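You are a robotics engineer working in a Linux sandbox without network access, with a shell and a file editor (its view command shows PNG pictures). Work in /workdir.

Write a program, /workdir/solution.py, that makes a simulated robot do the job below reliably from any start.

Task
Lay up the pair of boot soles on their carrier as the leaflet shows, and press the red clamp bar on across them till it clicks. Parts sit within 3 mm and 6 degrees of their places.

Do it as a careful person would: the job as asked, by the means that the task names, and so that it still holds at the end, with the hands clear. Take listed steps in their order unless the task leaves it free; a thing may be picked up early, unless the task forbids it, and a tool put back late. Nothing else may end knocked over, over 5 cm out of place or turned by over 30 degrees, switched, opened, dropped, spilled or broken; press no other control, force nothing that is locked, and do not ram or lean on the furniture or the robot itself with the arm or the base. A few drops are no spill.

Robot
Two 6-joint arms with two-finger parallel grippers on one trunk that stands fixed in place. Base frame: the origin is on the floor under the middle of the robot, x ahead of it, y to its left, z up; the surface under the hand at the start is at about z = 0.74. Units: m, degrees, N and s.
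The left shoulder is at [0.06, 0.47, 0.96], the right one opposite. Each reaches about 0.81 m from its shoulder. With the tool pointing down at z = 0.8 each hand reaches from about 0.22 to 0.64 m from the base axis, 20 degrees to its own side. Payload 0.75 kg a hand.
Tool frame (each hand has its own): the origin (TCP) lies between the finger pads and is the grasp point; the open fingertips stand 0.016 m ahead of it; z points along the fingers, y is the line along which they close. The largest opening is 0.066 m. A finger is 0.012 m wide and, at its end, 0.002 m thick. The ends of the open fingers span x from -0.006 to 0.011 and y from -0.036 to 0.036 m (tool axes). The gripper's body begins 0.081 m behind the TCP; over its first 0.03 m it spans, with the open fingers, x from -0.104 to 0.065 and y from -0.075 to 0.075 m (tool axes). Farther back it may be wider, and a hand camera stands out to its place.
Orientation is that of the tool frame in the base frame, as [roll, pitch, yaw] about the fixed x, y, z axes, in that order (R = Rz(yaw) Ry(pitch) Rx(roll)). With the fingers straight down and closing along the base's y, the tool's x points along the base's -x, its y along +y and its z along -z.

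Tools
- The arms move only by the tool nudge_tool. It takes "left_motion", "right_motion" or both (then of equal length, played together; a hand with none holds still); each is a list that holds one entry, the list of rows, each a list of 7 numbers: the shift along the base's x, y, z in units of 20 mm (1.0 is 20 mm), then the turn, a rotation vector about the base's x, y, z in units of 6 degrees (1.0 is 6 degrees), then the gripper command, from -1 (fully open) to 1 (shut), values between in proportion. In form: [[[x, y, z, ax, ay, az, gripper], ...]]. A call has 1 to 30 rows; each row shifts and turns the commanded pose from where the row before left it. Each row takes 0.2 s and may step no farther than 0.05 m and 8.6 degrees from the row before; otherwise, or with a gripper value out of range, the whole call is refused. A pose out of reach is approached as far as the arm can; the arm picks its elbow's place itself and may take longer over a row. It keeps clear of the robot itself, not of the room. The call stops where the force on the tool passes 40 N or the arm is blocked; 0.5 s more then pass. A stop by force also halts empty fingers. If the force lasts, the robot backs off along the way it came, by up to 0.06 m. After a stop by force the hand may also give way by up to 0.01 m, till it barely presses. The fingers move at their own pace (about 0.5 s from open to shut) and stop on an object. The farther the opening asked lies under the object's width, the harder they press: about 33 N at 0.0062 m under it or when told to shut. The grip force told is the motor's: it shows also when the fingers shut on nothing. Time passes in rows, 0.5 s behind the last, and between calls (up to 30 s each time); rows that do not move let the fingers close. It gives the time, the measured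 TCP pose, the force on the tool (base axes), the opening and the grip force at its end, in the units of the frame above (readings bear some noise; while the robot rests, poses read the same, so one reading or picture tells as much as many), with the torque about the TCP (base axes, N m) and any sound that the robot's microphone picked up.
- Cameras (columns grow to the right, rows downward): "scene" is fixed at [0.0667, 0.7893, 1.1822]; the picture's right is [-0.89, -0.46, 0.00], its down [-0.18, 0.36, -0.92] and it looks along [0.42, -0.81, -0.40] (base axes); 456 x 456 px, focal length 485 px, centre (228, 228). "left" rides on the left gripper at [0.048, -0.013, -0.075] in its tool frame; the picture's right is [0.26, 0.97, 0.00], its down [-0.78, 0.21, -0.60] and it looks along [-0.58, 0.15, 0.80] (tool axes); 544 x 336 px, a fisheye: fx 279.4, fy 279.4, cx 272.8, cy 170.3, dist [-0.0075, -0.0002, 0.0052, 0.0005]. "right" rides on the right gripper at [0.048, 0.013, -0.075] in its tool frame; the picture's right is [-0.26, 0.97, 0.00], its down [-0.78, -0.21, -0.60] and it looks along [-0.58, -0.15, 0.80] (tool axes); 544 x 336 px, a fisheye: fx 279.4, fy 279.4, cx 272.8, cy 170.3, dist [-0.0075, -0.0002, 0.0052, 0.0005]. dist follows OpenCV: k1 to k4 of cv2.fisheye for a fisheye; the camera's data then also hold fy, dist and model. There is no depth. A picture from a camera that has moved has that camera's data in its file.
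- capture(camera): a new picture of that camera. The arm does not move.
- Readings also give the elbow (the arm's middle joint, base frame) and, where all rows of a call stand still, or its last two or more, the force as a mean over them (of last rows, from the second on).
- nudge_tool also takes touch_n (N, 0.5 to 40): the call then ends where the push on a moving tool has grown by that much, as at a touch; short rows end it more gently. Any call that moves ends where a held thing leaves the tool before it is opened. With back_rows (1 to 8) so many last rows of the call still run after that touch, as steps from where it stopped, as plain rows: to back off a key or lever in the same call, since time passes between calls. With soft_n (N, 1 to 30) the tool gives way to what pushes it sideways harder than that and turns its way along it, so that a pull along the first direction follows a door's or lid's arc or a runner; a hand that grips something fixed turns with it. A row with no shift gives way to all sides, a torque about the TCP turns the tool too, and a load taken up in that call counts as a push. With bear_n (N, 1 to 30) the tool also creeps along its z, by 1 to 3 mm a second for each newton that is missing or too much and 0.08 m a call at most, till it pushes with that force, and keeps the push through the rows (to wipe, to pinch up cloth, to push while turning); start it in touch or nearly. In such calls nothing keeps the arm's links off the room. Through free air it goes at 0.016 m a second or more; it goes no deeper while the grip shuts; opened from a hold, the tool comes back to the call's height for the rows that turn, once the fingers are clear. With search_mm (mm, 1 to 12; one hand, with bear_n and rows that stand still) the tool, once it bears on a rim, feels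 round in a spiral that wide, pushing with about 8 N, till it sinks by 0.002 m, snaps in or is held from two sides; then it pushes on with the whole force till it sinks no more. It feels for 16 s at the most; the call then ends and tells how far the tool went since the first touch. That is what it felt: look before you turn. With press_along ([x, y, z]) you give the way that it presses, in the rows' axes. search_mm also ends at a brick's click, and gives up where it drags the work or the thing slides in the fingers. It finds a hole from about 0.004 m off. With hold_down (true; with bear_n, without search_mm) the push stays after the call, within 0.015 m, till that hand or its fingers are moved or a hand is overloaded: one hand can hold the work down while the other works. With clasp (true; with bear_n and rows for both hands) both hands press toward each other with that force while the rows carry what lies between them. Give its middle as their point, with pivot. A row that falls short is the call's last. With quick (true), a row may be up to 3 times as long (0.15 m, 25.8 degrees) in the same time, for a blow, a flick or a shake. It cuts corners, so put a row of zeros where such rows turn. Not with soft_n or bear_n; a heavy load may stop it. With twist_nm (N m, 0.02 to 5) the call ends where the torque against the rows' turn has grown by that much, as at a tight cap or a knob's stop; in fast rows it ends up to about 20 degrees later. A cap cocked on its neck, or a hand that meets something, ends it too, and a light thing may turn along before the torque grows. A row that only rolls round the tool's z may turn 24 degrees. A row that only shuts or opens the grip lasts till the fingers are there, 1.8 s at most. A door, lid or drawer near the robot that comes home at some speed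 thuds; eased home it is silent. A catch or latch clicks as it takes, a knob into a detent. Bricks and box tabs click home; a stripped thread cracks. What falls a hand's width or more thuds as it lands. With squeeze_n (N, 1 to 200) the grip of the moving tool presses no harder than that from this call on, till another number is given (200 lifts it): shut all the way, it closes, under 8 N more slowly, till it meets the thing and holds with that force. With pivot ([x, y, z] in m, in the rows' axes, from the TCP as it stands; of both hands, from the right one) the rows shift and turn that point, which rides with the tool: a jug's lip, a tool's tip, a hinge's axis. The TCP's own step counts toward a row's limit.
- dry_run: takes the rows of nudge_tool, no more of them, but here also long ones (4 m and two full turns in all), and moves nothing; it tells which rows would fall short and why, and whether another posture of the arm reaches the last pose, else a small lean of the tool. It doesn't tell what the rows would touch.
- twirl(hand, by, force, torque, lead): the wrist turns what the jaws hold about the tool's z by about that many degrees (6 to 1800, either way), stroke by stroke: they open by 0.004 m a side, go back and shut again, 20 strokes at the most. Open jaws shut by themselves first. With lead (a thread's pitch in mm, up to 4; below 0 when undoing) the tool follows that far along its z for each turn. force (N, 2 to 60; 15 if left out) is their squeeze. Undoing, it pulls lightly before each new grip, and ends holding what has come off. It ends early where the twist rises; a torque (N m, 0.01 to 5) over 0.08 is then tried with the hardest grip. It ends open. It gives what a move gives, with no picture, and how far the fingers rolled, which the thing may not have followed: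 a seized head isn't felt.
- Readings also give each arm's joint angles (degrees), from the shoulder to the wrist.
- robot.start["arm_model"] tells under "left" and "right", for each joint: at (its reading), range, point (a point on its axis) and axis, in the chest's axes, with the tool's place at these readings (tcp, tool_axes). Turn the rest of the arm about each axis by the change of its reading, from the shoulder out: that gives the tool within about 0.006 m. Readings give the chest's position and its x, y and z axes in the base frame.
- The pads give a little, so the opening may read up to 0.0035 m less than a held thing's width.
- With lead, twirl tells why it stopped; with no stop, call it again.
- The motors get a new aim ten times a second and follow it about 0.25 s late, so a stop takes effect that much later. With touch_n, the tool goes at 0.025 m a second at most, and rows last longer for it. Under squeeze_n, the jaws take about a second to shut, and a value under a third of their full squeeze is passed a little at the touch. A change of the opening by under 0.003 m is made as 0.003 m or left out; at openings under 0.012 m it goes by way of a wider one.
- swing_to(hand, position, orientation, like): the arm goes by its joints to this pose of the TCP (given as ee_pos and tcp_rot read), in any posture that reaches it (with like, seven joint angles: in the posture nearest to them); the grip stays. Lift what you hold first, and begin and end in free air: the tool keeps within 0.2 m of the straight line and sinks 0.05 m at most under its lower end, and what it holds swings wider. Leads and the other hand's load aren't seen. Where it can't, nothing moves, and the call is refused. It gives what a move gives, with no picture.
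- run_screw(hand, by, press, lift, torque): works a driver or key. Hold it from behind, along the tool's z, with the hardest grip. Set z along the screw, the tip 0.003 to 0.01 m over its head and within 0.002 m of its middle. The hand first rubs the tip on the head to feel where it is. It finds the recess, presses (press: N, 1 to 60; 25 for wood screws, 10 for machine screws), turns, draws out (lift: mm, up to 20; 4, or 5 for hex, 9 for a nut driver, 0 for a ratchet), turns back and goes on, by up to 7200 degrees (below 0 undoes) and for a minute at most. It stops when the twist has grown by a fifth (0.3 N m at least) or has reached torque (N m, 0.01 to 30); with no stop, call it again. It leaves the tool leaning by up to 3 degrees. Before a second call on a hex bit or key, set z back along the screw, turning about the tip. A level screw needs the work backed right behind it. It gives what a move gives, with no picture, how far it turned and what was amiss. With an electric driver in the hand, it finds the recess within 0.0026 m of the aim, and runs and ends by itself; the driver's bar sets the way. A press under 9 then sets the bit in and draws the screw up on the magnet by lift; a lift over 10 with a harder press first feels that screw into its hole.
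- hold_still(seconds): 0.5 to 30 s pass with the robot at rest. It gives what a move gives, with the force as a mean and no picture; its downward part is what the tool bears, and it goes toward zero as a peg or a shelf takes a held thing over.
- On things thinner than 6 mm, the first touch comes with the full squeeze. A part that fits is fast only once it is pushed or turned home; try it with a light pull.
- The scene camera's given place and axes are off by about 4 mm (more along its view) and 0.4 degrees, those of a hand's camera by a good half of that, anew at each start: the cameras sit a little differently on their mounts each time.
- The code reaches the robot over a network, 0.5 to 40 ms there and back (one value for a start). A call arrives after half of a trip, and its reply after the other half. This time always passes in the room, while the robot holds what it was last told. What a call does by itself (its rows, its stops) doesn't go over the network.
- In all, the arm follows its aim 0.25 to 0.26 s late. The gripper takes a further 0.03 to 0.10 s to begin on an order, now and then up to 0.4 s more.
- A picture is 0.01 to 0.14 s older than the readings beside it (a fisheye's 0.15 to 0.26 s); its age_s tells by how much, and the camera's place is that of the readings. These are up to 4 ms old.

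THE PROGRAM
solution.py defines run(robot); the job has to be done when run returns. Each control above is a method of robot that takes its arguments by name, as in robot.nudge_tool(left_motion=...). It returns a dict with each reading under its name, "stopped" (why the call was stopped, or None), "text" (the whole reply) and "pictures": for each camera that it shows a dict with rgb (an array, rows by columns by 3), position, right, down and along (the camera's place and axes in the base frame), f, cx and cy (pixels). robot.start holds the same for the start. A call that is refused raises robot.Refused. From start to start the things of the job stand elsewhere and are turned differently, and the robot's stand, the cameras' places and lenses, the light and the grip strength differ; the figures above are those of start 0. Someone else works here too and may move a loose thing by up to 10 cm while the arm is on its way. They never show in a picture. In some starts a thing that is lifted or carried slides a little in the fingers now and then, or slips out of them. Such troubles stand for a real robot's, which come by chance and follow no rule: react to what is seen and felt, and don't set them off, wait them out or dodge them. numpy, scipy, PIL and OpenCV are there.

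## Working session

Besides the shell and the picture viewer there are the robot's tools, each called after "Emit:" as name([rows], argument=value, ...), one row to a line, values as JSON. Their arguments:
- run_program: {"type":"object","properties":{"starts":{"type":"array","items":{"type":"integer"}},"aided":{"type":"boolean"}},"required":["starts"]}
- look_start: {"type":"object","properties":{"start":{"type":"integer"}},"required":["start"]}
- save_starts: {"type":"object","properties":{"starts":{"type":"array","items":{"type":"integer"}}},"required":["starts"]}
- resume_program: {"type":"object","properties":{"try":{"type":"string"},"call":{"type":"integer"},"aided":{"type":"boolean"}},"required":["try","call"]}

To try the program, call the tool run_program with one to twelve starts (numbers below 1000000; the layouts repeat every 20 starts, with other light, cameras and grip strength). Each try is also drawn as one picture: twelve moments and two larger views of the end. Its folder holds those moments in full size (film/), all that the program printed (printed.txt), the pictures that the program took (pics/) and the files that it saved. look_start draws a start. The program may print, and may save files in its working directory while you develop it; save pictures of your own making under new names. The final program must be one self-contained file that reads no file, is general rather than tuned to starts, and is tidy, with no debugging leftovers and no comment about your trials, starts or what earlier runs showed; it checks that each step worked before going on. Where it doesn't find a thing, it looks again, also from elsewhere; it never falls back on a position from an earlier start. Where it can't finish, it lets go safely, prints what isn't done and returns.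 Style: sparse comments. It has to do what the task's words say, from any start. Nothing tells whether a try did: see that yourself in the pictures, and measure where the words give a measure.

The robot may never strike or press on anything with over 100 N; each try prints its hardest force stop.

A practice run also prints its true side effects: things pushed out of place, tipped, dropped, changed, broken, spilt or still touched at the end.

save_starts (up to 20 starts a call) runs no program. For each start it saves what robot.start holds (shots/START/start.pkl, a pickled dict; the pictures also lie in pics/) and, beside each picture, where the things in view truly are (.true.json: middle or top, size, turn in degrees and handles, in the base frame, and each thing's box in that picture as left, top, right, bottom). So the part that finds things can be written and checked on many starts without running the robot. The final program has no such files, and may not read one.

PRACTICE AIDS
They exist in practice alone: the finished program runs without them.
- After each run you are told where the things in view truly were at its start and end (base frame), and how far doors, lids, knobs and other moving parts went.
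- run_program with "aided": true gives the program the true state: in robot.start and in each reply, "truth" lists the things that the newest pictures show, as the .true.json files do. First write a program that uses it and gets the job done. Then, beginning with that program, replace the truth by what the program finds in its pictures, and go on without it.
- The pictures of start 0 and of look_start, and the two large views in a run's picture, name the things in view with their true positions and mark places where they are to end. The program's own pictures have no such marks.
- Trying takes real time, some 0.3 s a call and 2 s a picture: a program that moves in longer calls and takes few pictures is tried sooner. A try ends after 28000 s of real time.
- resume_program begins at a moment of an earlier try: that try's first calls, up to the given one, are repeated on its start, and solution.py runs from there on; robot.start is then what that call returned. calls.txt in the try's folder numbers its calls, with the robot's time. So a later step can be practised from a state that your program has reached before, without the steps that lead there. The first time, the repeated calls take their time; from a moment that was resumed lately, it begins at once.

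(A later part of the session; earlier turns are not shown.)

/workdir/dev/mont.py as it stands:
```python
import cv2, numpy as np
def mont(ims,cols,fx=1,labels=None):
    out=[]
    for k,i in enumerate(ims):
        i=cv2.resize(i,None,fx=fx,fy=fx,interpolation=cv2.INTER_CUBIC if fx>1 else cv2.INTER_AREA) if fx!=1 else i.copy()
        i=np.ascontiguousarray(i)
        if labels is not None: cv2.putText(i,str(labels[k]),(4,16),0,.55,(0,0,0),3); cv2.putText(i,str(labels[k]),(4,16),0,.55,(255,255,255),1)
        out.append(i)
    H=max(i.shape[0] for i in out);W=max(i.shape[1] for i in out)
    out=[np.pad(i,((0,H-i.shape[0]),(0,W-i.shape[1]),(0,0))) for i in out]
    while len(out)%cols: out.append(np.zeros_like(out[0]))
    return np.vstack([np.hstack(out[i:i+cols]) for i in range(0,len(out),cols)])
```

```bash
cd /workdir; cat src/h_lay.py; cat dev/rec.py
```

```text
# ---------------------------------------------------------------- the job


class Job(Bench):
    shaken = clicked = False
    reviewed = None

    def plan(self, part, *options):
        return plan(part, self.cal.carrier(), self.desk, self.relief(part), *options)

    def approach(self, part):
        """Choose hand and grasp, and measure the part anew from just over it. Gives None if it sits in its place."""
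        for _ in range(4):
            if part.pose is None:
                self.find(part)
            if part.seated:
                return None
            cost, hand, grasp, _, _ = self.plan(part)
            note('plan', None, None, None, None, (part.name, hand, round(cost, 1), round(np.degrees(np.arctan2(grasp[2, 0], -grasp[2, 2])))))  #dbg
            if np.isinf(cost):
                self.find(part)
                break
            self.use(hand)
            before = part.pose
            self.arms[hand].set_grip(66)
            over = shift(z=45) @ grasp if grasp[2, 0] > 0 else grasp @ shift(z=45 / grasp[2, 2])
            self.travel(hand, ik(hand, before @ over)[0])
            fit = self.refine(part, [self.look(hand)], before, 8)
            if fit.worth < 0.5:
                part.shun(grasp)
                self.find(part)
                continue
            part.pose = fit.T @ turn(2, (heading(before) - heading(fit.T)) * (len(part.turns) > 2))
            if tilt(part.pose) < 3.5:
                part.pose = levelled(part.pose, part.shape.centre)
            if norm(gap_between(part.pose @ grasp, before @ grasp)[:3]) < 12:
                return hand, grasp
        raise Trouble(f'there is no way to take the {part.name}')

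    def pick(self, part, hand, grasp):
        arm, goal, tip = self.arms[hand], part.pose @ grasp, shift(*FINGERTIP)
        arm.jaws(part.opening)
        self.line(hand, part.pose @ shift(z=part.shape.centre[2] * 2 + 12 - apply(grasp, FINGERTIP)[2]) @ grasp, goal, free=True)
        lift = 0
        for _ in range(3 * (part.width > 5)):
            high = (self.tool(hand) @ tip - goal @ tip)[2, 3]
            if -2.2 < high < 1.1:
                break
            lift -= 0.5 * np.clip(high, -3, 3)
            self.line(hand, shift(z=9) @ goal, shift(z=lift) @ goal)
        note('at', None, None, None, None, gap_between(self.tool(hand) @ tip, goal @ tip))  #dbg
        off = gap_between(inv(goal @ tip) @ self.tool(hand) @ tip, np.eye(4))
        arm.jaws(0)
        note('shut', None, None, None, None, (arm.opening, arm.reply[hand + '_gripper_force']))  #dbg
        if not max(0.7 * part.width - 4, 0.5) < arm.opening < part.width + 6:
            self.let_go(hand, part.opening)
            raise Trouble(f'the fingers missed the {part.name}')
        self.hold = Hold(part, arm, grasp @ shift(off[0], 0, off[2]))
        self.line(hand, shift(z=25) @ self.tool(hand), free=True)
        self.look(hand)

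    def descend(self, seat, brink, sink, tolerance):
        """Bring the held part straight down over a pose. Trial strokes that stop short of the brink show how far the arm strays."""
        hold, hand, foot = self.hold, self.hold.hand, self.hold.shape.foot
        middle = shift(*hold.part.shape.centre[:2])
        lies = lambda: inv(seat) @ self.tool(hand) @ inv(hold.grasp)
        for stroke in range(6):
            if stroke:
                self.line(hand, shift(z=max(brink + 12 - lies()[2, 3], 5)) @ self.tool(hand))
            stop = seat @ middle @ level(*hold.aim + [0, 0, brink + 4, 0]) @ inv(middle) @ hold.grasp
            self.line(hand, shift(z=max(lies()[2, 3] - brink - 7, 3)) @ stop, stop)
            miss = np.r_[(inv(middle) @ lies() @ middle)[:3, 3] - [0, 0, brink + 4], heading(lies())]
            note('dry', None, None, None, None, miss)  #dbg
            change = -miss.clip(-3, 3) * [0.7, 0.7, 0.4, 0.7]
            hold.aim += change
            if norm((apply(lies(), foot) - foot)[:, :2]).max() < tolerance + 0.1 * stroke:
                break
        self.run_through(hand, shift(z=(sink - brink - 4 + change[2]) * np.array([0.35, 0.65, 0.9, 1])) @ stop, False, True)

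    def lower(self, goal, final):
        """Set the held part down at a pose in the carrier's frame, trying anew while it lands on the brink of its seat.

        Tells whether it may be let go there."""
        hold, hand, part = self.hold, self.hold.hand, self.hold.part
        relief, target, ways = self.relief(part), self.cal.carrier() @ goal, circle(1, 24).T
        fingers_touch = -relief.clearance(apply(target @ hold.grasp, hand_points(part.opening)), 2)
        depth = part.depth * final
        sink = np.clip(fingers_touch, -0.5, 3) if not depth else 2 if part.kind == 'clamp bar' else 0.5
        hover = max(depth + 10, 6 - relief.clearance(apply(target, part.shape.points), 6))
        self.travel(hand, ik(hand, shift(z=hover) @ target @ hold.grasp)[0])
        hold.aim[:] = 0
        for attempt in range(7):
            if attempt:
                self.line(hand, shift(z=max(depth + 10 - foot[:, 2].min(), 8)) @ self.tool(hand))
            before = self.look(hand)
            if len(part.turns) > 2:
                goal = goal @ turn(2, heading(inv(before.carrier @ goal) @ part.pose))
            probe = shift(*circle(1, 5)[2 * attempt % 5] * (attempt > 1) * bool(depth))
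            self.descend(before.carrier @ goal @ probe, depth, sink, 0.55 * part.play if final else 9)
            self.cal.loosen(0.5)
            view = self.look(hand)
            if final and before.lost and view.lost:
                raise Trouble('the carrier is not seen where it was')
            foot = apply(inv(view.carrier @ goal) @ part.pose, hold.shape.foot)
            overhang = ((foot[:, :2] @ ways).max(0) - (part.shape.foot[:, :2] @ ways).max(0)).max()
            note('poke', None, None, None, None, np.r_[foot.mean(0)[:2] - hold.shape.foot.mean(0)[:2], heading(inv(view.carrier @ goal) @ part.pose), overhang, foot[:, 2].min(), foot[:, 2].max(), self.arms[hand].force[2]])  #dbg
            down = foot[:, 2].max() < depth - 1.2 and foot[:, 2].mean() < depth - 2.6 if depth else foot[:, 2].mean() < sink + 5
            if not final or down and overhang < part.play + 0.2 * attempt:
                return True
        return part.width > 5 or foot[:, 2].max() < 7.5

    def let_go(self, hand, opening):
        self.arms[hand].rest()
        self.arms[hand].jaws(opening)
        self.hold = None
        self.line(hand, shift(z=45) @ self.tool(hand), free=True)
        self.arms[hand].jaws(66)
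        self.cal.loosen(1)

    def put(self):
        """Take the held part to its place or to a station; tells whether it was left at its place."""
        hand, part = self.hold.hand, self.hold.part
        for aside in (False, True):
            cost, _, _, goal, final = self.plan(part, (hand, self.hold.grasp), aside)
            note('put', None, None, None, None, (round(cost, 1), final))  #dbg
            if np.isfinite(cost) and self.lower(inv(self.cal.carrier()) @ goal, final):
                self.let_go(hand, part.opening)
                if aside and not final:
                    raise Trouble(f'the {part.name} does not go in')
                return final
        raise Trouble(f'there is no way to put the {part.name} down')

    def inspect(self, hand, part):
        views = [self.look(hand)]
        for _ in range(2):
            views.append(self.another_view(hand, apply(part.pose, part.shape.centre), 190, views))
            fit = self.judge(part, [view for view in views if view.located] or views)
            part.pose = fit.T
            if part.seated:
                return
        if fit.worth <= 0.5:
            self.find(part)

    def lay(self, part):
        for _ in range(5):
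            choice = self.approach(part)
            if choice is None:
                return
            hand, grasp = choice
            try:
                self.pick(part, hand, grasp)
                if self.put():
                    self.inspect(hand, part)
                    if not part.seated:
                        raise Trouble(f'the {part.name} does not sit in its place')
            except Trouble:
                part.shun(grasp)
                raise
        if not part.seated:
            raise Trouble(f'the {part.name} cannot be brought to its place')

    def review(self):
        """Look over both soles for parts that have been knocked out of place since."""
        for hand in sorted(SIDE, key=lambda hand: hand != self.busy):
            self.use(hand)
            side, views = SIDE[hand], []
            for x in (-50, 50, 0):
                views.append(self.another_view(hand, apply(self.cal.carrier(), [x, 65 * side, FLOOR]), 240, views))
            for part in self.parts:
                if part.seated and part.side == side:
                    shown = np.array([[len(covered(view, part.shape, part.colour, part.pose, mask)) for mask in (view.without(self.known(part)), view.free)]
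                                      for view in views]).sum(0)
                    if shown[0] > 0.5 * shown[1]:
                        self.judge(part, views)
                    if not part.seated:
                        self.inspect(hand, part)

    def reach(self, spots, opening):
        """Bring a hand over the handiest of some spots on the carrier. Gives the hand and the tool's pose at that spot."""
        k, yaw, lean = (a.ravel() for a in np.meshgrid(range(len(spots)), np.arange(0, 360, 15), np.arange(-40, 41, 5)))
        tools = level(*np.array(spots)[k].T, yaw) @ shift(z=5 * abs(np.sin(np.radians(lean)))) @ turn(1, lean) @ DOWN @ shift(*-FINGERTIP)
        costs = np.array([awkwardness(hand, self.cal.carrier() @ shift(z=2) @ tools, opening, self.relief()) + (lean / 20) ** 2 for hand in SIDE])
        side, k = np.unravel_index(costs.argmin(), costs.shape)
        hand = list(SIDE)[side]
        note('reach', None, None, None, None, (hand, costs.min(), yaw[k], lean[k]))  #dbg
        if np.isinf(costs.min()):
            raise Trouble('the middle of the carrier is out of reach')
        self.use(hand)
        self.arms[hand].set_grip(opening)
        self.travel(hand, ik(hand, self.cal.carrier() @ shift(z=35) @ tools[k])[0])
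        view = self.look(hand)
        if view.lost:
            raise Trouble('the carrier is not seen where it was')
        return hand, view.carrier @ tools[k]

    def draw_carrier(self):
        """A carrier at the limit of reach is drawn a little nearer by its post."""
        start = self.cal.carrier()
        way = min(self.desk[0, 3] - 490, 36) - (self.desk - start)[0, 3]
        if way < 18:
            return
        hand, tool = self.reach([(0, 0, POST - 12)], 36)
        self.line(hand, tool, free=True)
        self.arms[hand].jaws(0)
        note('post', None, None, None, None, (way, self.arms[hand].opening))  #dbg
        if self.arms[hand].opening > 12:
            self.line(hand, shift(-way) @ self.tool(hand))
            self.cal.loosen(5, shift(*(self.tool(hand) - tool)[:2, 3]) @ start)
        self.let_go(hand, 36)
        self.regain_carrier(hand)
        if (start - self.cal.carrier())[0, 3] < way / 2:
            raise Trouble('the carrier has not come along')

    def press(self):
        """Push down beside the pin, harder and harder, till the click."""
        top = -self.relief().clearance(apply(self.cal.carrier(), [[0, 10, 0]]))
        hand, tool = self.reach([(0, y, top) for y in (-11, 11)], 0)
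        arm = self.arms[hand]
        self.line(hand, shift(z=1) @ tool)
        way = unit(np.r_[0.3 * unit(shoulder(hand)[:2] - tool[:2, 3]), -1])
        arm.heard, arm.astray = '', True
        for force, rows in [(15, 4), (25, 5), (30, 8)] + [(None, 2)] * 4:
            if force:
                arm.nudge([[0, 0, 0, 0, 0, 0, 1]] * rows, bear_n=force, press_along=way.tolist())
            else:
                arm.nudge([[*(0.1 * way).tolist(), 0, 0, 0, 1]] * rows)
            note('pressed', None, None, None, None, (force, arm.force, gap_between(self.tool(hand) @ shift(*FINGERTIP), tool @ shift(*FINGERTIP))[:3], arm.heard))  #dbg
            self.clicked = 'snap' in arm.heard or 'click' in arm.heard
            if self.clicked or arm.reply['stopped']:
                break
        arm.withdraw()
        arm.jaws(66)
        self.regain_carrier(hand)
        self.inspect(hand, self.parts[-1])
        if not self.clicked:
            raise Trouble('the clamp bar has not clicked')

    def free_hands(self):
        """Back off from any stop, and put what is held back where it was taken. Gives that part."""
        hold = self.hold
        if hold:
            hold.part.pose = self.tool(hold.hand) @ inv(hold.grasp)
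        for arm in self.arms.values():
            if arm.astray:
                arm.withdraw()
        if hold and self.arms[hold.hand].opening > 0.5:
            self.travel(hold.hand, ik(hold.hand, shift(z=20) @ hold.origin @ hold.grasp)[0])
            self.line(hold.hand, shift(z=1.5) @ hold.origin @ hold.grasp)
            hold.part.pose = hold.origin
            self.let_go(hold.hand, hold.part.opening)
        self.hold = None
        return hold and hold.part

    def recover(self):
        dropped, before = self.free_hands(), self.cal.carrier()
        self.arms[self.busy].set_grip(66)
        if dropped:
            self.reviewed = None
            self.find(dropped)
        if any(self.cal.x):
            self.regain_carrier(self.busy)
        moved = norm((self.cal.carrier() - before)[:2, 3])
        for part in self.known():
            if not part.seated and moved > 3 and self.from_place(part, part.pose) < min(moved, 20) + 6:
                self.inspect(self.busy, part)
        self.shaken = False

    def persist(self, tries, step, *arguments):
        for tries_left in reversed(range(tries)):
            try:
                if self.shaken:
                    self.recover()
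                return step(*arguments)
            except (Trouble, self.robot.Refused) as trouble:
                note('TROUBLE', None, None, None, None, trouble)  #dbg
                self.shaken = True
                if not tries_left:
                    raise

    def advance(self):
        """Do the first thing that is still to do. The soles are looked over before the insoles and the bar go on."""
        part = next((part for part in self.parts if not part.seated), None)
        if self.clicked:
            return
        if part is None:
            self.press()
        elif part.kind in ('insole', 'clamp bar') and self.reviewed != part.kind:
            self.review()
            self.reviewed = part.kind
        else:
            self.lay(part)

    def work(self):
        for hand in SIDE:
            self.arms[hand].sync(parked(hand))
        for views in [self.persist(3, self.survey, hand) for hand in SIDE]:
            self.take_stock(views)
        for part in self.parts:
            if part.pose is None:
                self.persist(3, self.find, part)
            self.blocks += spacers(part) * (part.kind == 'insole')
        with contextlib.suppress(Trouble):
            self.persist(2, self.draw_carrier)
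        for _ in range(40):
            self.persist(8, self.advance)
        self.use(None)


def run(robot):
    job = Job(robot)
    try:
        job.work()
    except (Trouble, robot.Refused) as trouble:
        print(f'Stopped: {trouble}.')
        with contextlib.suppress(Trouble, robot.Refused):
            job.free_hands()
            job.use(None)
    undone = [f'lay the {part.name}' for part in job.parts if not part.seated] + ['press the clamp bar on'] * (not job.clicked)
    print('Not done: ' + ', '.join(undone) if undone else 'Both soles are laid up and the clamp bar has clicked.')


import pickle, traceback
np.set_printoptions(precision=2,suppress=True,linewidth=200)
LOG=[]; NOTES=[]; CLOCK=[0,0]
def note(what,view,fit,shape,free,data):
    NOTES.append('%d t%.0f %s %s %s'%(CLOCK[1],CLOCK[0],what,'' if fit is None else 'sh%.2f n%d'%(fit.share,fit.count),data if not isinstance(data,tuple) else ' '.join(map(str,data))))
class Recorder:
    def __init__(s,robot): s.robot=robot; s.start=robot.start; s.Refused=robot.Refused; LOG.append(('start',{},{k:v for k,v in robot.start.items() if k!='pictures'}))
    def __getattr__(s,name):
        def call(**kw):
            CLOCK[1]+=1
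            try: r=getattr(s.robot,name)(**kw)
            except s.robot.Refused as e: LOG.append((name,kw,str(e))); NOTES.append('refused '+str(e)); raise
            CLOCK[0]=r.get('clock',CLOCK[0]); c=dict(r)
            c['pictures']={k:{a:b for a,b in p.items() if a!='rgb'} for k,p in r.get('pictures',{}).items()}
            if r.get('stopped') or r.get('heard'): NOTES.append('%d TEXT %s %s'%(CLOCK[1],r.get('stopped') or '',r.get('heard') or ''))
            LOG.append((name,kw,c)); return r
        return call
_run=run
def run(robot):
    try: _run(Recorder(robot))
    except Exception: NOTES.append(traceback.format_exc()); print(NOTES[-1][-200:])
    pickle.dump(LOG,open('log.pkl','wb')); open('notes.txt','w').write('\n'.join(NOTES)+'\n')
```

```bash
cd /workdir; grep -n -E "TROUBLE|TEXT|reach|post|pressed" runs/024_start86/notes.txt | cut -c1-200 | head -60; cat dev/n.sh; ls runs/024_start86 | head
```

```text
37:36 t108 reach  left 1.0065326464656734 330 -20
39:39 t132 TROUBLE  the carrier is not seen where it was
93:92 t237 TROUBLE  the carrier is not seen where it was
189:199 t449 TROUBLE  the carrier is not seen where it was
237:263 t592 TROUBLE  the carrier is not seen where it was
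290:330 t743 TROUBLE  the carrier is not seen where it was
342:391 t874 TROUBLE  the carrier is not seen where it was
493:582 t1248 TROUBLE  the left heel counter does not go in
541:633 t1360 TROUBLE  the carrier is not seen where it was
624:733 t1552 TROUBLE  the right heel counter does not go in
687:819 t1710 TROUBLE  the carrier is not seen where it was
747:897 t1905 TROUBLE  the carrier is not seen where it was
928:1088 t2374 TROUBLE  there is no way to take the left heel cushion
1063:1260 t2789 TROUBLE  there is no way to take the right heel counter
1103:1315 t2906 reach  left 0.626743106033153 315 -15
1104:1321 t2924 pressed  15 [ 6.  -4.   4.8] [  1.27   4.08 -14.37] 
1105:1322 t2925 pressed  25 [ 3.8 -3.2 15.7] [  2.18   3.09 -15.51] 
1106:1323 t2927 pressed  30 [-1.4  3.  31.8] [  3.97   2.55 -16.52] 
1107:1324 t2928 pressed  None [-1.   2.9 34.6] [  4.14   2.37 -16.58] 
1108:1325 t2929 pressed  None [-3.9  5.4 36.4] [  4.33   2.28 -16.7 ] 
1109:1326 TEXT stopped in row 2 (left hand): the force on the tool passed its limit at 43 N (the readings are from after the stop); the commanded pose is now the measured one 
1110:1326 t2930 pressed  None [-2.2  2.1  4. ] [  7.64   4.91 -15.12] 
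1121:1334 t2944 TROUBLE  the clamp bar has not clicked
1123:1336 t2948 reach  left 0.5267007398088455 315 -10
1124:1340 t2957 pressed  15 [-0.1  0.7 12.6] [-1.5   3.86  0.09] 
1125:1341 TEXT  snap
1126:1341 t2958 pressed  25 [-2.4  2.6 20.1] [-1.74  4.37 -1.08] snap
#!/bin/bash
# n.sh run from to width : condensed notes
grep -v ' carrier sh\| held sh\| held wide\| shut \| put \| at  ' /workdir/runs/$1/notes.txt | awk -v a=${2:-37} -v b=${3:-9999} '$1+0>=a && $1+0<=b' | sed 's/ t[0-9]* / /; s/  */ /g; s/\[ /[/' | cut -c1-${4:-110}
calls.txt
film
film.png
log.pkl
notes.txt
pics
printed.txt
solution.py
```

```bash
cd /workdir; grep -n -E "TROUBLE|TEXT|reach|post|pressed" runs/024_start79/notes.txt | cut -c1-200 | head -60; cat dev/replay.py; cat dev/calls.py
```

```text
146:163 TEXT stopped in row 4 (right hand): the held thing left the tool; the commanded pose is now the measured one 
147:163 t371 TROUBLE  the right arm stopped: stopped in row 4 (right hand): the held thing left the tool; the commanded pose is now the measured one
448:523 t1165 TROUBLE  the fingers missed the clamp bar
460:550 t1237 TROUBLE  there is no way to take the clamp bar
467:563 t1276 TROUBLE  there is no way to take the clamp bar
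474:576 t1315 TROUBLE  there is no way to take the clamp bar
480:589 t1354 TROUBLE  there is no way to take the clamp bar
487:602 t1393 TROUBLE  there is no way to take the clamp bar
494:615 t1432 TROUBLE  there is no way to take the clamp bar
501:628 t1471 TROUBLE  there is no way to take the clamp bar
"""replay a run through its own solution.py (or the current sources) and collect the notes with views"""
import sys,pickle,glob,cv2,numpy as np
exec(open('/workdir/dev/mont.py').read())
class End(BaseException): pass
class Fake:
    class Refused(Exception): pass
    def __init__(s,run,stop):
        s.dir=glob.glob(f'/workdir/runs/{run}')[0]; s.log=pickle.load(open(s.dir+'/log.pkl','rb')); s.start=s.log[0][2]; s.k=0; s.stop=stop
        s.files=sorted((f for f in glob.glob(s.dir+'/pics/*.png') if not f.split('/')[-1].startswith('000')),key=lambda f:int(f.split('/')[-1].split('_')[0]))[-sum(l[0]=='capture' for l in s.log):]
    def __getattr__(s,name):
        def call(**kw):
            s.k+=1
            if s.k>=len(s.log) or s.k>s.stop: raise End
            n,k,r=s.log[s.k]
            if n!=name: print('diverged at',s.k,n,name); raise End
            if isinstance(r,str): raise s.Refused(r)
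            return dict(r,pictures={c:dict(p,rgb=cv2.imread(s.files.pop(0))[...,::-1].copy()) for c,p in r.get('pictures',{}).items()})
        return call
def replay(run,stop=10**9,current=False,patch=None,want=None):
    G={}; F=Fake(run,stop); N=[]
    src=''.join(open(f).read() for f in sorted(glob.glob('/workdir/src/[a-y]_*.py'))) if current else open(F.dir+'/solution.py').read().split('\nimport pickle, traceback')[0]
    exec(compile(src,'sol','exec'),G)
    def note(what,view,fit,shape,free,data):
        if want is not None and F.k not in want: return
        if view is not None: import copy; view=copy.copy(view)
        N.append(dict(call=F.k,what=what,view=view,fit=fit,shape=shape,free=free,data=data))
    G['note']=note
    init=G['View'].__init__; old=[]
    def vinit(v,*a):
        init(v,*a); old.append(v)
        if len(old)>8: o=old.pop(0); o.likeness={}; o.rgb=o.rgb.astype(np.uint8)
    G['View'].__init__=vinit
    if patch: patch(G)
    if 'SKIP' in open(F.dir+'/notes.txt').read():
        _lay=G['Job'].lay
        def lay(s,part):
            try: _lay(s,part)
            except G['Trouble'] as t: G['note']('SKIP',None,None,None,None,str(t))
        G['Job'].lay=lay
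    G['job']=job=G['Job'](F)
    try: job.work()
    except (End,TypeError): pass
    except G['Trouble'] as e: print('Trouble',e)
    return G,N
def draw(G,n,fx=1.2,T=None):
    v=n['view']; im=v.rgb[...,::-1].copy(); im[n['free']==0]=im[n['free']==0]*.8+[0,0,30]
    im=cv2.resize(im.clip(0,255).astype(np.uint8),None,fx=fx,fy=fx,interpolation=cv2.INTER_CUBIC)
    for u in (G['outline'](v,n['shape'],n['fit'].T if T is None else T,n['free'])[1]+.5)*fx-.5: cv2.circle(im,(int(u[0]*16),int(u[1]*16)),10,(255,0,255),-1,cv2.LINE_AA,4)
    cv2.putText(im,'%d %s %.2f'%(n['call'],n['what'],n['fit'].share),(4,16),0,.55,(0,0,0),3); cv2.putText(im,'%d %s %.2f'%(n['call'],n['what'],n['fit'].share),(4,16),0,.55,(255,255,255),1)
    return im
np.set_printoptions(precision=2,suppress=True,linewidth=190)
if __name__=='__main__':
    want=[a.split(':') for a in sys.argv[2:]]
    G,N=replay(sys.argv[1],max(int(w[0]) for w in want),want=[int(w[0]) for w in want]); ims=[]
    for w in want:
        c=[n for n in N if n['call']==int(w[0]) and n['view'] is not None and (w[1] in n['what'] if len(w)>1 else True)]
        ims.append(draw(G,c[-1]))
    cv2.imwrite('/workdir/v/a.png',mont(ims,min(3,len(ims))))
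import pickle,sys,numpy as np
np.set_printoptions(precision=1,suppress=True,linewidth=200)
L=pickle.load(open(f'/workdir/runs/{sys.argv[1]}/log.pkl','rb')); keys=sys.argv[4:]
for i in range(int(sys.argv[2]),min(int(sys.argv[3])+1,len(L))):
    n,kw,r=L[i]
    if not isinstance(r,dict): print(i,n,r); continue
    if n=='capture': print(i,'pic',[(t['name'][-7:],(np.array(t['centre'])*1000).round().astype(int).tolist(),t.get('yaw'),t.get('tilt')) for t in r.get('truth',[]) if any(k in t['name'] for k in keys)]); continue
    h=kw.get('hand') or ('left' if 'left_motion' in kw else 'right')
    print(i,h[0],len(kw.get(h+'_motion',[[]])[0]),np.array(r[h+'_ee_pos'])*1000,'F',np.array(r[h+'_force']),'gap %.1f'%(r[h+'_finger_gap']*1000),r.get('stopped') or '',r.get('heard') or '')
```

```bash
cd /workdir; sed -n 1,100p runs/024_start86/notes.txt | cut -c1-150 | grep -E "carrier|fingers"
```

```text
5 t12 fingers sh0.85 n108 [-1.38 -0.06  4.61]
5 t12 found carrier sh0.96 n800 [537.76  -8.2    1.2 ]
7 t18 carrier sh0.97 n647 [-0.18 -0.03  1.2   0.05  0.02  0.05]
9 t24 carrier sh0.96 n615 [ 0.25  1.85  0.75  0.   -0.29 -0.07]
12 t32 carrier sh0.16 n415 [-5.76 -8.31 -3.87  2.2   0.9   0.17]
15 t42 carrier sh0.37 n166 [ -0.75 -15.16   1.88  -0.3   -2.83   2.13]
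17 t48 carrier sh0.26 n240 [ 6.09  0.41 -0.36  0.02  0.9   3.44]
19 t53 carrier sh0.37 n69 [-13.57 -16.53  -0.34   1.39  -1.91  -2.05]
22 t66 fingers sh0.85 n108 [-2.19  1.61 -1.42]
22 t66 found carrier sh0.81 n738 [413.51  58.38  -4.38]
24 t72 carrier sh0.96 n613 [ 5.63 -4.96 -0.41 -1.01 -0.9  -0.37]
26 t78 carrier sh0.96 n545 [-0.39  2.76 -0.84 -0.08  1.11  0.51]
29 t86 carrier sh0.96 n450 [-1.08 -1.62 -0.18  0.3   0.03 -0.  ]
32 t96 carrier sh0.92 n241 [ 3.53 -1.89 -2.09  0.06  0.2   0.01]
34 t102 carrier sh0.95 n182 [-0.3  -1.53  0.56  0.06  0.26  0.27]
39 t132 carrier sh0.23 n384 [ 2.45 -8.5   0.59 -0.16 -0.58  2.85]
39 t132 TROUBLE  the carrier is not seen where it was
41 t137 carrier sh0.27 n787 [ -6.96 -10.45  -3.03   0.81   1.4    1.46]
41 t137 carrier sh0.29 n783 [ -6.89 -11.86  -2.94  -0.3    1.    -0.34]
41 t137 carrier sh0.31 n746 [-16.41   8.88  -0.23   0.75  -0.63   0.91]
41 t137 carrier sh0.96 n694 [-10.1  -11.23   0.63  -0.37  -0.24   0.02]
50 t156 carrier sh0.93 n279 [ 1.87  1.2  -1.54  0.03  0.16 -0.1 ]
57 t168 carrier sh0.91 n217 [ 1.19  0.02 -0.81  0.03 -0.04 -0.07]
59 t170 carrier sh0.93 n277 [ 0.55  0.   -0.25  0.03 -0.05  0.03]
62 t175 carrier sh0.91 n212 [ 0.51  0.07 -0.45 -0.03 -0.08  0.01]
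67 t181 carrier sh0.96 n557 [-0.5   0.24 -0.07  0.04 -0.06 -0.  ]
69 t187 carrier sh0.96 n610 [1.31 0.32 0.04 0.46 0.04 0.25]
72 t199 carrier sh0.51 n154 [12.4   5.97 -0.71 -1.51  1.58  2.83]
79 t212 carrier sh0.24 n304 [3.26 8.63 1.22 0.95 0.03 0.82]
92 t237 carrier sh0.24 n300 [-4.36  8.13  0.49  0.69 -0.8   1.8 ]
92 t237 TROUBLE  the carrier is not seen where it was
100 t254 carrier sh0.35 n352 [12.79  2.9   3.24 -1.65  2.79  3.72]
102 t260 carrier sh0.46 n318 [ 7.03  6.62  3.21  0.16 -1.83 -0.88]
104 t266 carrier sh0.32 n325 [ 7.49 11.89 -4.21  0.23  0.59  2.2 ]
106 t270 carrier sh0.30 n219 [ 4.95  8.97  0.46  0.4  -0.14  0.43]
108 t276 carrier sh0.35 n127 [ 3.11  7.04  2.04  0.5  -2.64 -3.37]
```

View /workdir/runs/024_start86/film.png

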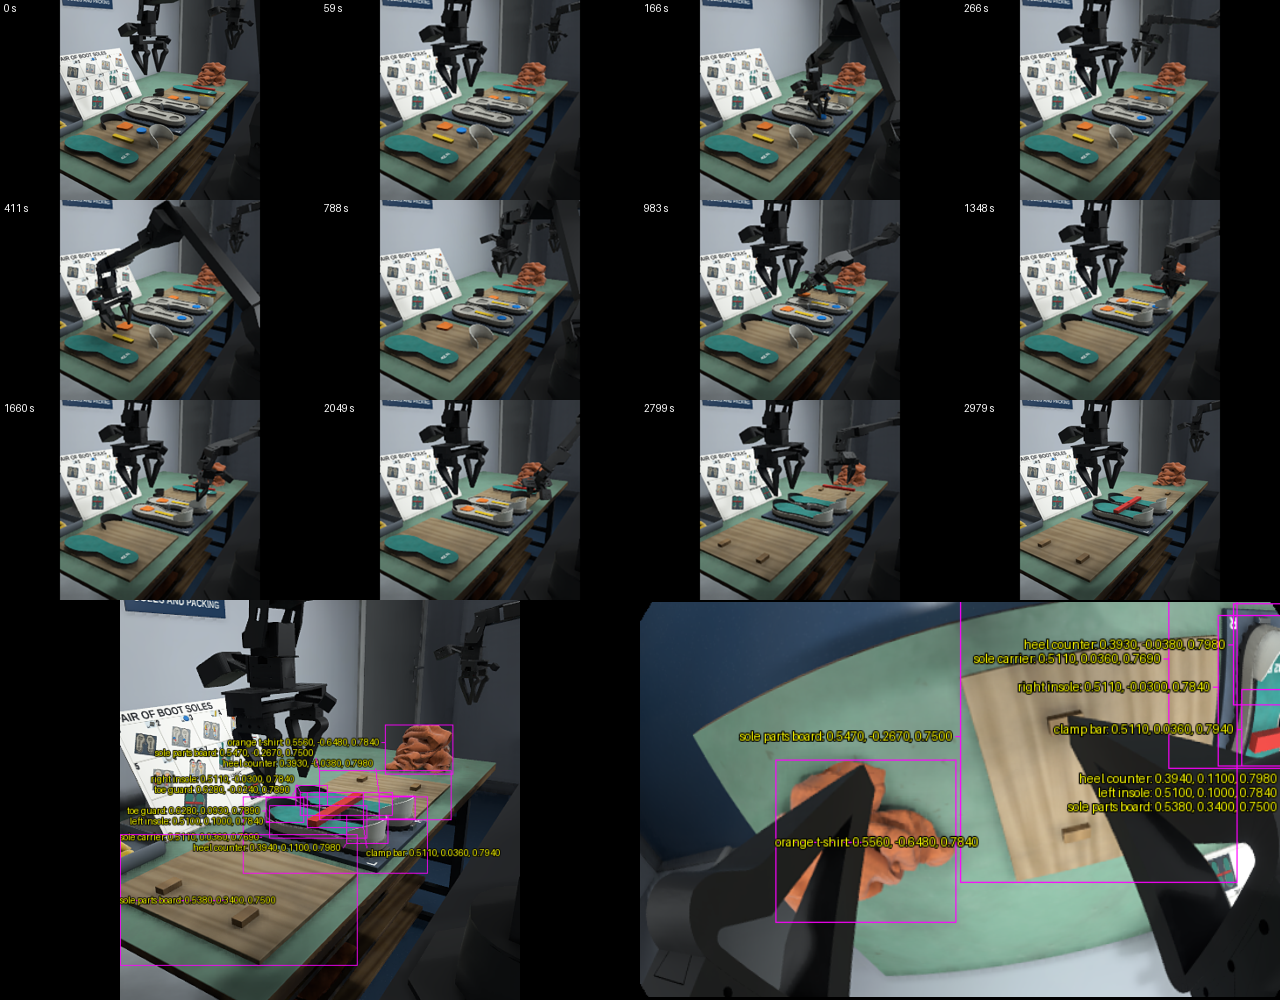

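```bash
cd /workdir; for r in runs/02[24]_*; do echo -n "$r: "; grep -h -E "fingers sh" $r/notes.txt | head -2 | awk '{$1="";$2="";$3="";print}' | tr '\n' ' '; echo -n " lost: "; grep -E " carrier sh" $r/notes.txt | awk '{s=substr($4,3)+0; n++; if(s<0.6)l++} END{print l"/"n}'; done; timeout 500 python3 dev/replay.py 024_start86 5:fingers 5:found 9:carrier 12:carrier 15:carrier 17:carrier
```

```text
runs/022_start61:    sh0.82 n108 [ 1.32 -0.05 2.09]    sh0.85 n108 [-1.36 2.01 4.05]  lost: 8/158
runs/022_start62:    sh0.86 n108 [ 2.88 0.11 -4.41]    sh0.90 n108 [-3.19 0.42 3.49]  lost: 2/120
runs/022_start64:    sh0.87 n108 [-3.65 2.39 1.54]    sh0.79 n108 [ 4.27 0.92 -3.31]  lost: 4/115
runs/022_start66:    sh0.81 n108 [ 1.12 -2.45 -0.32]    sh0.84 n108 [ 0.2 -1.21 1.12]  lost: 3/130
runs/022_start69:    sh0.83 n108 [ 2.15 0.72 -1.87]    sh0.82 n108 [ 2.51 0.4 -0.55]  lost: 2/106
runs/022_start70:    sh0.85 n108 [ 1.97 -2.72 -2.12]    sh0.88 n108 [ 0.45 0.95 -2.25]  lost: 2/107
runs/022_start71:    sh0.83 n108 [-1.04 0.89 1.36]    sh0.87 n108 [-0.92 1.09 -0.77]  lost: 2/100
runs/022_start72:    sh0.86 n108 [-1.53 -2.91 5.56]    sh0.89 n108 [-3.06 -1.86 2.47]  lost: 2/94
runs/022_start73:    sh0.79 n108 [ 1.21 -0.1 -1.65]    sh0.87 n108 [ 0.83 -1.4 -1.99]  lost: 3/95
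runs/022_start75:    sh0.87 n108 [2.38 1.7 0.7 ]    sh0.81 n108 [ 3.09 0.63 -2.96]  lost: 2/105
runs/022_start76:    sh0.87 n108 [-1.13 -3.71 -0.51]    sh0.88 n108 [-0.09 -1.51 1.14]  lost: 2/100
runs/022_start78:    sh0.76 n108 [ 1.63 -1.77 -0.56]    sh0.84 n108 [-2.56 -0.15 3.23]  lost: 6/153
runs/024_start60:    sh0.84 n108 [ 3.48 -2.52 -1.64]    sh0.89 n108 [ 0.31 -0.56 1.35]  lost: 2/118
runs/024_start63:    sh0.86 n108 [-0.13 0.76 -0.63]    sh0.79 n108 [ 4.06 0.27 -2.62]  lost: 2/104
runs/024_start65:    sh0.83 n108 [ 0.82 -1.95 -1.35]    sh0.87 n108 [-2.28 -1.85 1.95]  lost: 3/150
runs/024_start67:    sh0.91 n108 [-0.64 -0.67 5.32]    sh0.90 n108 [ 2.83 2.03 -3.52]  lost: 2/89
runs/024_start68:    sh0.88 n108 [ 0.96 1.29 -0.66]    sh0.85 n108 [-2.04 -1.67 4.11]  lost: 2/98
runs/024_start74:    sh0.86 n108 [-2.95 -1.76 -0.51]    sh0.87 n108 [-3.61 -2.1 5.75]  lost: 2/102
runs/024_start77:    sh0.74 n108 [-0.66 1.83 -0.44]    sh0.85 n108 [-2.07 0.14 4.42]  lost: 4/125
runs/024_start79:    sh0.85 n108 [-0.67 -2.1 -2.81]    sh0.80 n108 [-0.1 0.86 -0.12]  lost: 2/113
runs/024_start81:    sh0.83 n108 [1.23 0.18 1.5 ]    sh0.85 n108 [-1.71 -1.11 1.62]  lost: 2/177
runs/024_start84:    sh0.81 n108 [ 1.27 0.64 -2.19]    sh0.81 n108 [-1.14 -0.2 2.1 ]  lost: 2/117
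runs/024_start86:    sh0.85 n108 [-1.38 -0.06 4.61]    sh0.85 n108 [-2.19 1.61 -1.42]  lost: 169/320
runs/024_start98:    sh0.83 n108 [0.59 0.62 0.59]    sh0.79 n108 [-1.57 -0.89 1.84]  lost: 2/130
```

View /workdir/v/a.png

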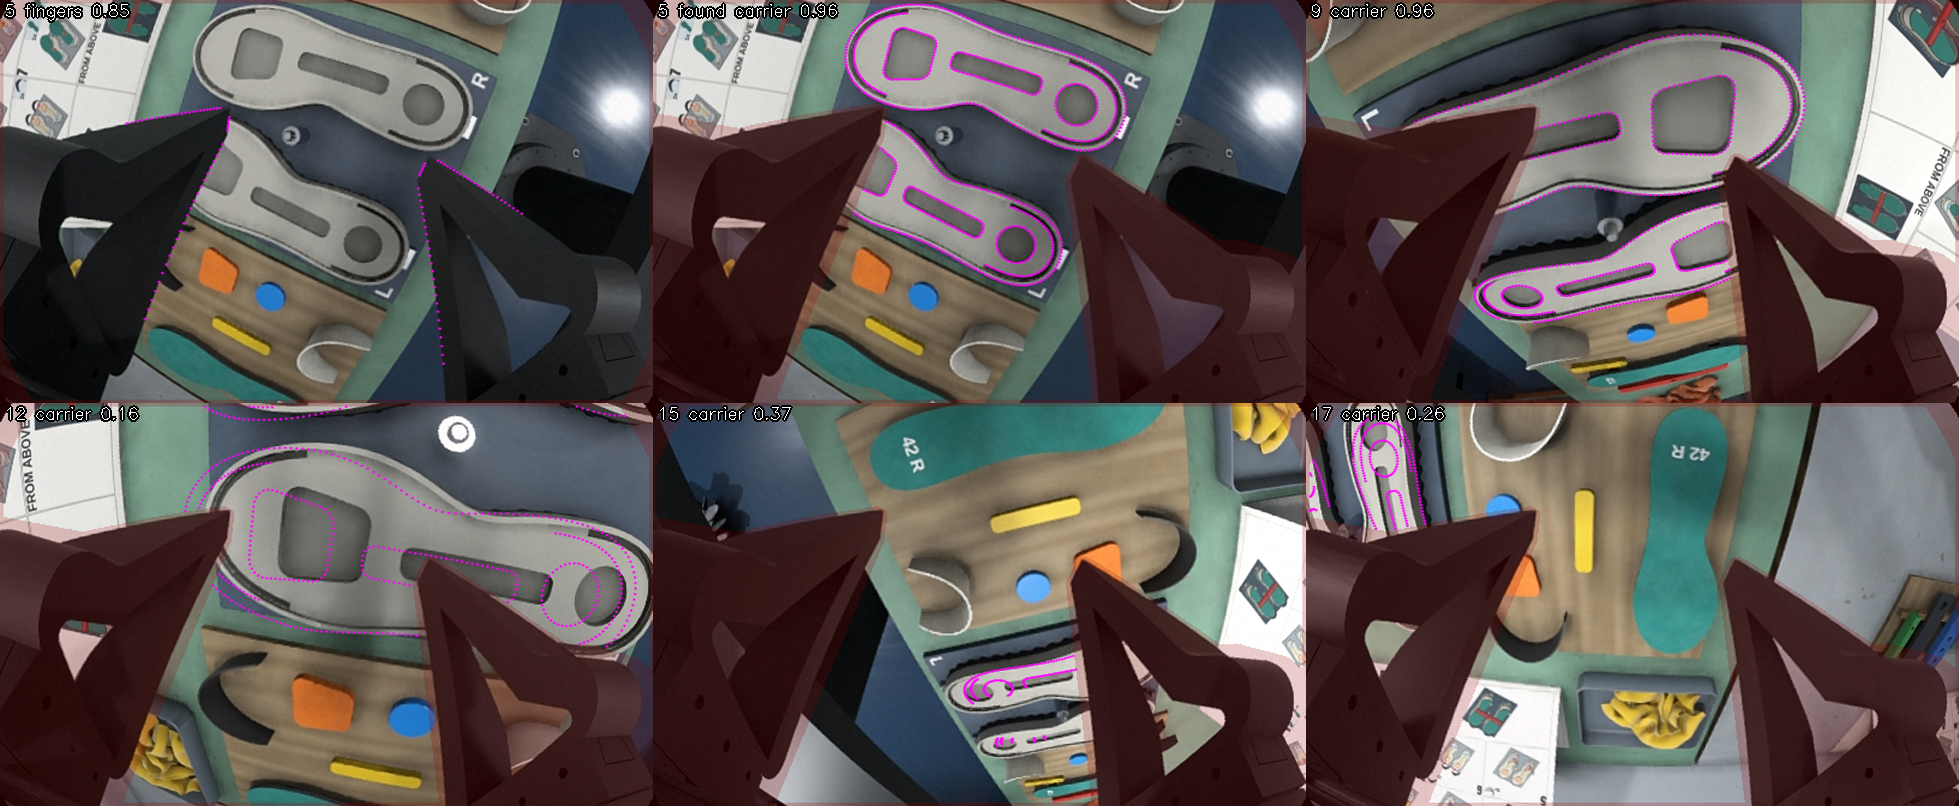

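```bash
cd /workdir; python3 - <<'E'
import pickle,numpy as np,glob
for run in sorted(glob.glob('runs/02[24]_*')):
    L=pickle.load(open(run+'/log.pkl','rb')); last=None; out=[]
    for i,(n,kw,r) in enumerate(L):
        if not isinstance(r,dict): continue
        for t in r.get('truth',[]) or []:
            if 'carrier' in t['name']:
                c=np.r_[np.array(t['centre'][:2])*1000,t.get('yaw') or 0]
                if last is None or np.abs(c-last).max()>4: out.append((i,c.round().astype(int).tolist())); last=c
    print(run[5:],out)
E
```

```text
022_start61 [(0, [538, -50, -90]), (41, [510, -54, -91])]
022_start62 [(0, [488, 0, -90])]
022_start64 [(0, [488, -50, -90])]
022_start66 [(0, [538, 50, -90]), (42, [508, 56, -90]), (203, [509, 50, -90])]
022_start69 [(0, [488, 0, -90])]
022_start70 [(0, [488, 50, -90])]
022_start71 [(0, [488, 0, -90])]
022_start72 [(0, [488, 0, -90])]
022_start73 [(0, [538, 0, -90]), (41, [511, -6, -90])]
022_start75 [(0, [488, 100, -90]), (217, [493, 99, -90])]
022_start76 [(0, [438, -50, -90])]
022_start78 [(0, [538, 50, -90]), (43, [509, 55, -89])]
024_start60 [(0, [488, 0, -90])]
024_start63 [(0, [488, 100, -90])]
024_start65 [(0, [488, 50, -90]), (226, [480, 38, -94])]
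024_start67 [(0, [438, 0, -90]), (193, [445, -1, -91])]
024_start68 [(0, [538, 0, -90]), (42, [508, -6, -91]), (193, [501, -1, -91]), (456, [501, -6, -92])]
024_start74 [(0, [488, -100, -90]), (270, [495, -99, -91]), (305, [500, -98, -90])]
024_start77 [(0, [588, -50, -90]), (42, [557, -55, -90]), (227, [551, -50, -88]), (230, [544, -47, -85])]
024_start79 [(0, [488, -50, -90]), (201, [480, -42, -88]), (204, [473, -37, -86])]
024_start81 [(0, [538, -50, -90]), (42, [510, -54, -89]), (331, [510, -59, -90])]
024_start84 [(0, [488, -50, -90])]
024_start86 [(0, [538, 50, -90]), (10, [510, 39, -90])]
024_start98 [(0, [538, 50, -90]), (43, [508, 54, -89])]
```

```bash
cd /workdir; sed -n 436,462p runs/024_start79/notes.txt | cut -c1-150; python3 dev/calls.py 024_start79 514 540 'bar' | cut -c1-170; for r in runs/02[24]_*; do python3 - $r <<'E'
import pickle,sys,numpy as np
L=pickle.load(open(sys.argv[1]+'/log.pkl','rb'))
b=c=None;bo=[]
for n,kw,r in L[:36]:
    for t in r.get('truth',[]) or []:
        if 'bar' in t['name']: b=t
        if 'carrier' in t['name'] and c is None: c=t
        if 'board' in t['name']: bo.append(tuple((np.array(t['centre'])*1000).round().astype(int)))
print(sys.argv[1][5:],(np.array(b['centre'])*1000).round(),b.get('yaw'),b.get('tilt'),'carrier',(np.array(c['centre'])*1000).round(),[x for x in set(bo) if x[1]<c['centre'][1]*1000][:1])
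E
done
```

```text
508 t1127 carrier sh0.70 n110 [-0.43  4.17  0.73 -3.4  -1.84  0.53]
511 t1137 carrier sh0.94 n169 [ 0.39  0.42 -0.02  0.15 -0.14  0.22]
511 t1137 left heel counter sh0.90 n106 [-0.65  0.27 -0.25  0.28  0.08  0.36  0.9   0.29]
511 t1137 inspect  [-0.65  0.27 -0.25  0.28  0.08  0.36  0.9 ]
511 t1137 left insole sh0.88 n253 [ 0.08 -0.06  1.1   1.39  0.39  0.05  0.88  1.44]
511 t1137 inspect  [ 0.08 -0.06  1.1   1.39  0.39  0.05  0.88]
511 t1137 plan  clamp bar right 0.8 -5
514 t1149 clamp bar sh0.83 n131 [-8.39  2.7   9.69  0.18  0.91 -0.65  0.83  2.09]
514 t1149 plan  clamp bar right 0.3 15
516 t1154 clamp bar sh0.86 n135 [0.04 0.38 2.85 0.34 1.   0.1  0.86 1.06]
518 t1158 at  [ 1.67 -0.96  0.85 -0.2  -0.09  0.02]
519 t1159 shut  0.0 25.7
523 t1165 TROUBLE  the fingers missed the clamp bar
526 t1172 carrier sh0.93 n134 [-0.38 -0.29  0.56 -1.03  0.07 -0.03]
526 t1172 plan  clamp bar right 0.8 -5
528 t1179 clamp bar sh0.20 n132 [-10.14  -8.55  -2.56  -0.07   0.15   1.94   0.2    0.16]
535 t1197 clamp bar sh0.93 n484 [-0.79 -2.33  0.37 -0.28 -0.06 -4.1   0.93  0.29]
535 t1197 clamp bar sh0.80 n489 [ 5.02 -1.32  0.35 -0.31 -0.13 -4.09  0.8   0.34]
535 t1197 clamp bar sh0.93 n485 [ 6.71 -2.33 -8.61 -0.31 -0.05 -4.1   0.93  0.31]
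539 t1208 clamp bar sh0.96 n285 [ 0.53 -0.08  0.49 -0.33  0.13  0.05  0.96  0.64]
539 t1208 plan  clamp bar left inf -50
546 t1227 clamp bar sh0.91 n537 [-1.01 -2.22  0.35 -0.28 -0.01 -4.01  0.91  0.28]
546 t1227 clamp bar sh0.81 n538 [ 6.33 -1.51  0.35 -0.27 -0.05 -4.01  0.81  0.27]
550 t1237 clamp bar sh0.96 n294 [ 0.99 -0.54 -0.34 -0.28 -0.04 -0.03  0.96  0.56]
550 t1237 TROUBLE  there is no way to take the clamp bar
552 t1244 carrier sh0.95 n134 [ 1.27  0.6  -0.24 -0.89 -0.08 -0.  ]
552 t1244 plan  clamp bar left inf -50
514 pic [('amp bar', [421, -528, 754], 170.0, 14)]
515 r 19 [ 412.3 -527.   819. ] F [-2.3  0.6 -0.5] gap 65.8  
516 pic [('amp bar', [421, -528, 754], 170.0, 14)]
517 r 2 [ 412.6 -527.1  819.2] F [ 0.1  0.3 -1. ] gap 38.9  
518 r 12 [ 414.9 -527.5  778.7] F [-0.3  0.2 -0.9] gap 38.9  
519 r 2 [ 415.3 -526.6  778.5] F [ 1.3 -0.2 -1. ] gap 0.0  
520 r 1 [ 415.3 -526.6  778.6] F [-1.2  0.5  0.3] gap 0.0  
521 r 2 [ 415.8 -526.6  778.5] F [ 1.6 -0.5 -0.5] gap 38.9  
522 r 11 [ 416.4 -527.3  823.1] F [-0.2  0.  -0.3] gap 38.9  
523 r 2 [ 416.3 -526.6  822.8] F [-0.8  1.2 -0.6] gap 66.0  
524 r 30 [ 442.3 -116.5  968.4] F [-4.4 -3.6 -1.6] gap 66.0  
525 r 2 [ 442.5 -115.9  969.3] F [ 0.5  0.2 -0.3] gap 66.0  
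526 pic [('amp bar', [418, -542, 747], 176.0, 0)]
527 r 30 [ 389.7 -521.3  824. ] F [ 2.3 -0.2  0. ] gap 66.0  
528 pic [('amp bar', [418, -542, 747], 176.0, 0)]
529 r 17 [ 343.7 -461.2  948. ] F [-2.7  0.3 -0.6] gap 66.0  
530 pic [('amp bar', [418, -542, 747], 176.0, 0)]
531 r 24 [ 483.5 -472.8  948.4] F [-1.6  0.3 -1.6] gap 66.0  
532 pic [('amp bar', [418, -542, 747], 176.0, 0)]
533 r 30 [ 384.4 -586.4  951.7] F [ 3.5 -1.5  0.2] gap 66.0  
534 r 10 [ 357.2 -601.8  949.5] F [ 0.1  0.1 -0.6] gap 66.0  
535 pic [('amp bar', [418, -542, 747], 176.0, 0)]
536 r 15 [ 388.  -582.5  868.6] F [2.  0.4 0.4] gap 66.0  
537 pic [('amp bar', [418, -542, 747], 176.0, 0)]
538 r 26 [ 385.2 -504.8  867.8] F [ 1.8 -0.3  0.9] gap 66.0  
539 pic [('amp bar', [418, -542, 747], 176.0, 0)]
540 r 15 [ 355.6 -475.2  947.8] F [-0.6 -1.2 -1.7] gap 66.0  
022_start61 [ 573. -514.  756.] -178.0 0 carrier [538. -50. 769.] [(np.int64(538), np.int64(-360), np.int64(750))]
022_start62 [ 488. -452.  756.] 180.0 0 carrier [488.   0. 769.] [(np.int64(488), np.int64(-310), np.int64(750))]
022_start64 [ 498. -513.  756.] 178.0 0 carrier [488. -50. 769.] [(np.int64(504), np.int64(-371), np.int64(750))]
022_start66 [ 550. -409.  756.] -179.0 0 carrier [538.  50. 769.] [(np.int64(547), np.int64(-267), np.int64(750))]
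022_start69 [ 488. -452.  756.] -180.0 0 carrier [488.   0. 769.] [(np.int64(488), np.int64(-310), np.int64(750))]
022_start70 [ 488. -402.  756.] -180.0 0 carrier [488.  50. 769.] [(np.int64(488), np.int64(-260), np.int64(750))]
022_start71 [ 488. -459.  756.] -180.0 0 carrier [488.   0. 769.] [(np.int64(488), np.int64(-317), np.int64(750))]
022_start72 [ 488. -452.  756.] -180.0 0 carrier [488.   0. 769.] [(np.int64(488), np.int64(-310), np.int64(750))]
022_start73 [ 538. -452.  756.] -180.0 0 carrier [538.   0. 769.] [(np.int64(538), np.int64(-310), np.int64(750))]
022_start75 [ 488. -352.  756.] -180.0 0 carrier [488. 100. 769.] [(np.int64(488), np.int64(-210), np.int64(750))]
022_start76 [ 511. -529.  756.] 14.0 0 carrier [438. -50. 769.] [(np.int64(471), np.int64(-384), np.int64(750))]
022_start78 [ 577. -427.  756.] 180.0 0 carrier [538.  50. 769.] [(np.int64(577), np.int64(-285), np.int64(750))]
024_start60 [ 485. -462.  756.] -177.0 0 carrier [488.   0. 769.] [(np.int64(477), np.int64(-320), np.int64(750))]
024_start63 [ 500. -363.  756.] -1.0 0 carrier [488. 100. 769.] [(np.int64(488), np.int64(-210), np.int64(750))]
024_start65 [ 488. -402.  756.] -180.0 0 carrier [488.  50. 769.] [(np.int64(488), np.int64(-260), np.int64(750))]
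024_start67 [ 438. -452.  756.] -180.0 0 carrier [438.   0. 769.] [(np.int64(438), np.int64(-310), np.int64(750))]
024_start68 [ 589. -476.  756.] -174.0 0 carrier [538.   0. 769.] [(np.int64(574), np.int64(-334), np.int64(750))]
024_start74 [ 507. -571.  756.] -175.0 0 carrier [ 488. -100.  769.] [(np.int64(495), np.int64(-429), np.int64(750))]
024_start77 [ 604. -513.  756.] 180.0 0 carrier [588. -50. 769.] [(np.int64(605), np.int64(-371), np.int64(750))]
024_start79 [ 421. -528.  754.] 170.0 14 carrier [488. -50. 769.] [(np.int64(488), np.int64(-360), np.int64(750))]
024_start81 [ 573. -514.  756.] -178.0 0 carrier [538. -50. 769.] [(np.int64(538), np.int64(-360), np.int64(750))]
024_start84 [ 497. -513.  756.] 177.0 0 carrier [488. -50. 769.] [(np.int64(504), np.int64(-371), np.int64(750))]
024_start86 [ 550. -409.  756.] -179.0 0 carrier [538.  50. 769.] [(np.int64(547), np.int64(-267), np.int64(750))]
024_start98 [ 577. -427.  756.] 180.0 0 carrier [538.  50. 769.] [(np.int64(577), np.int64(-285), np.int64(750))]
```

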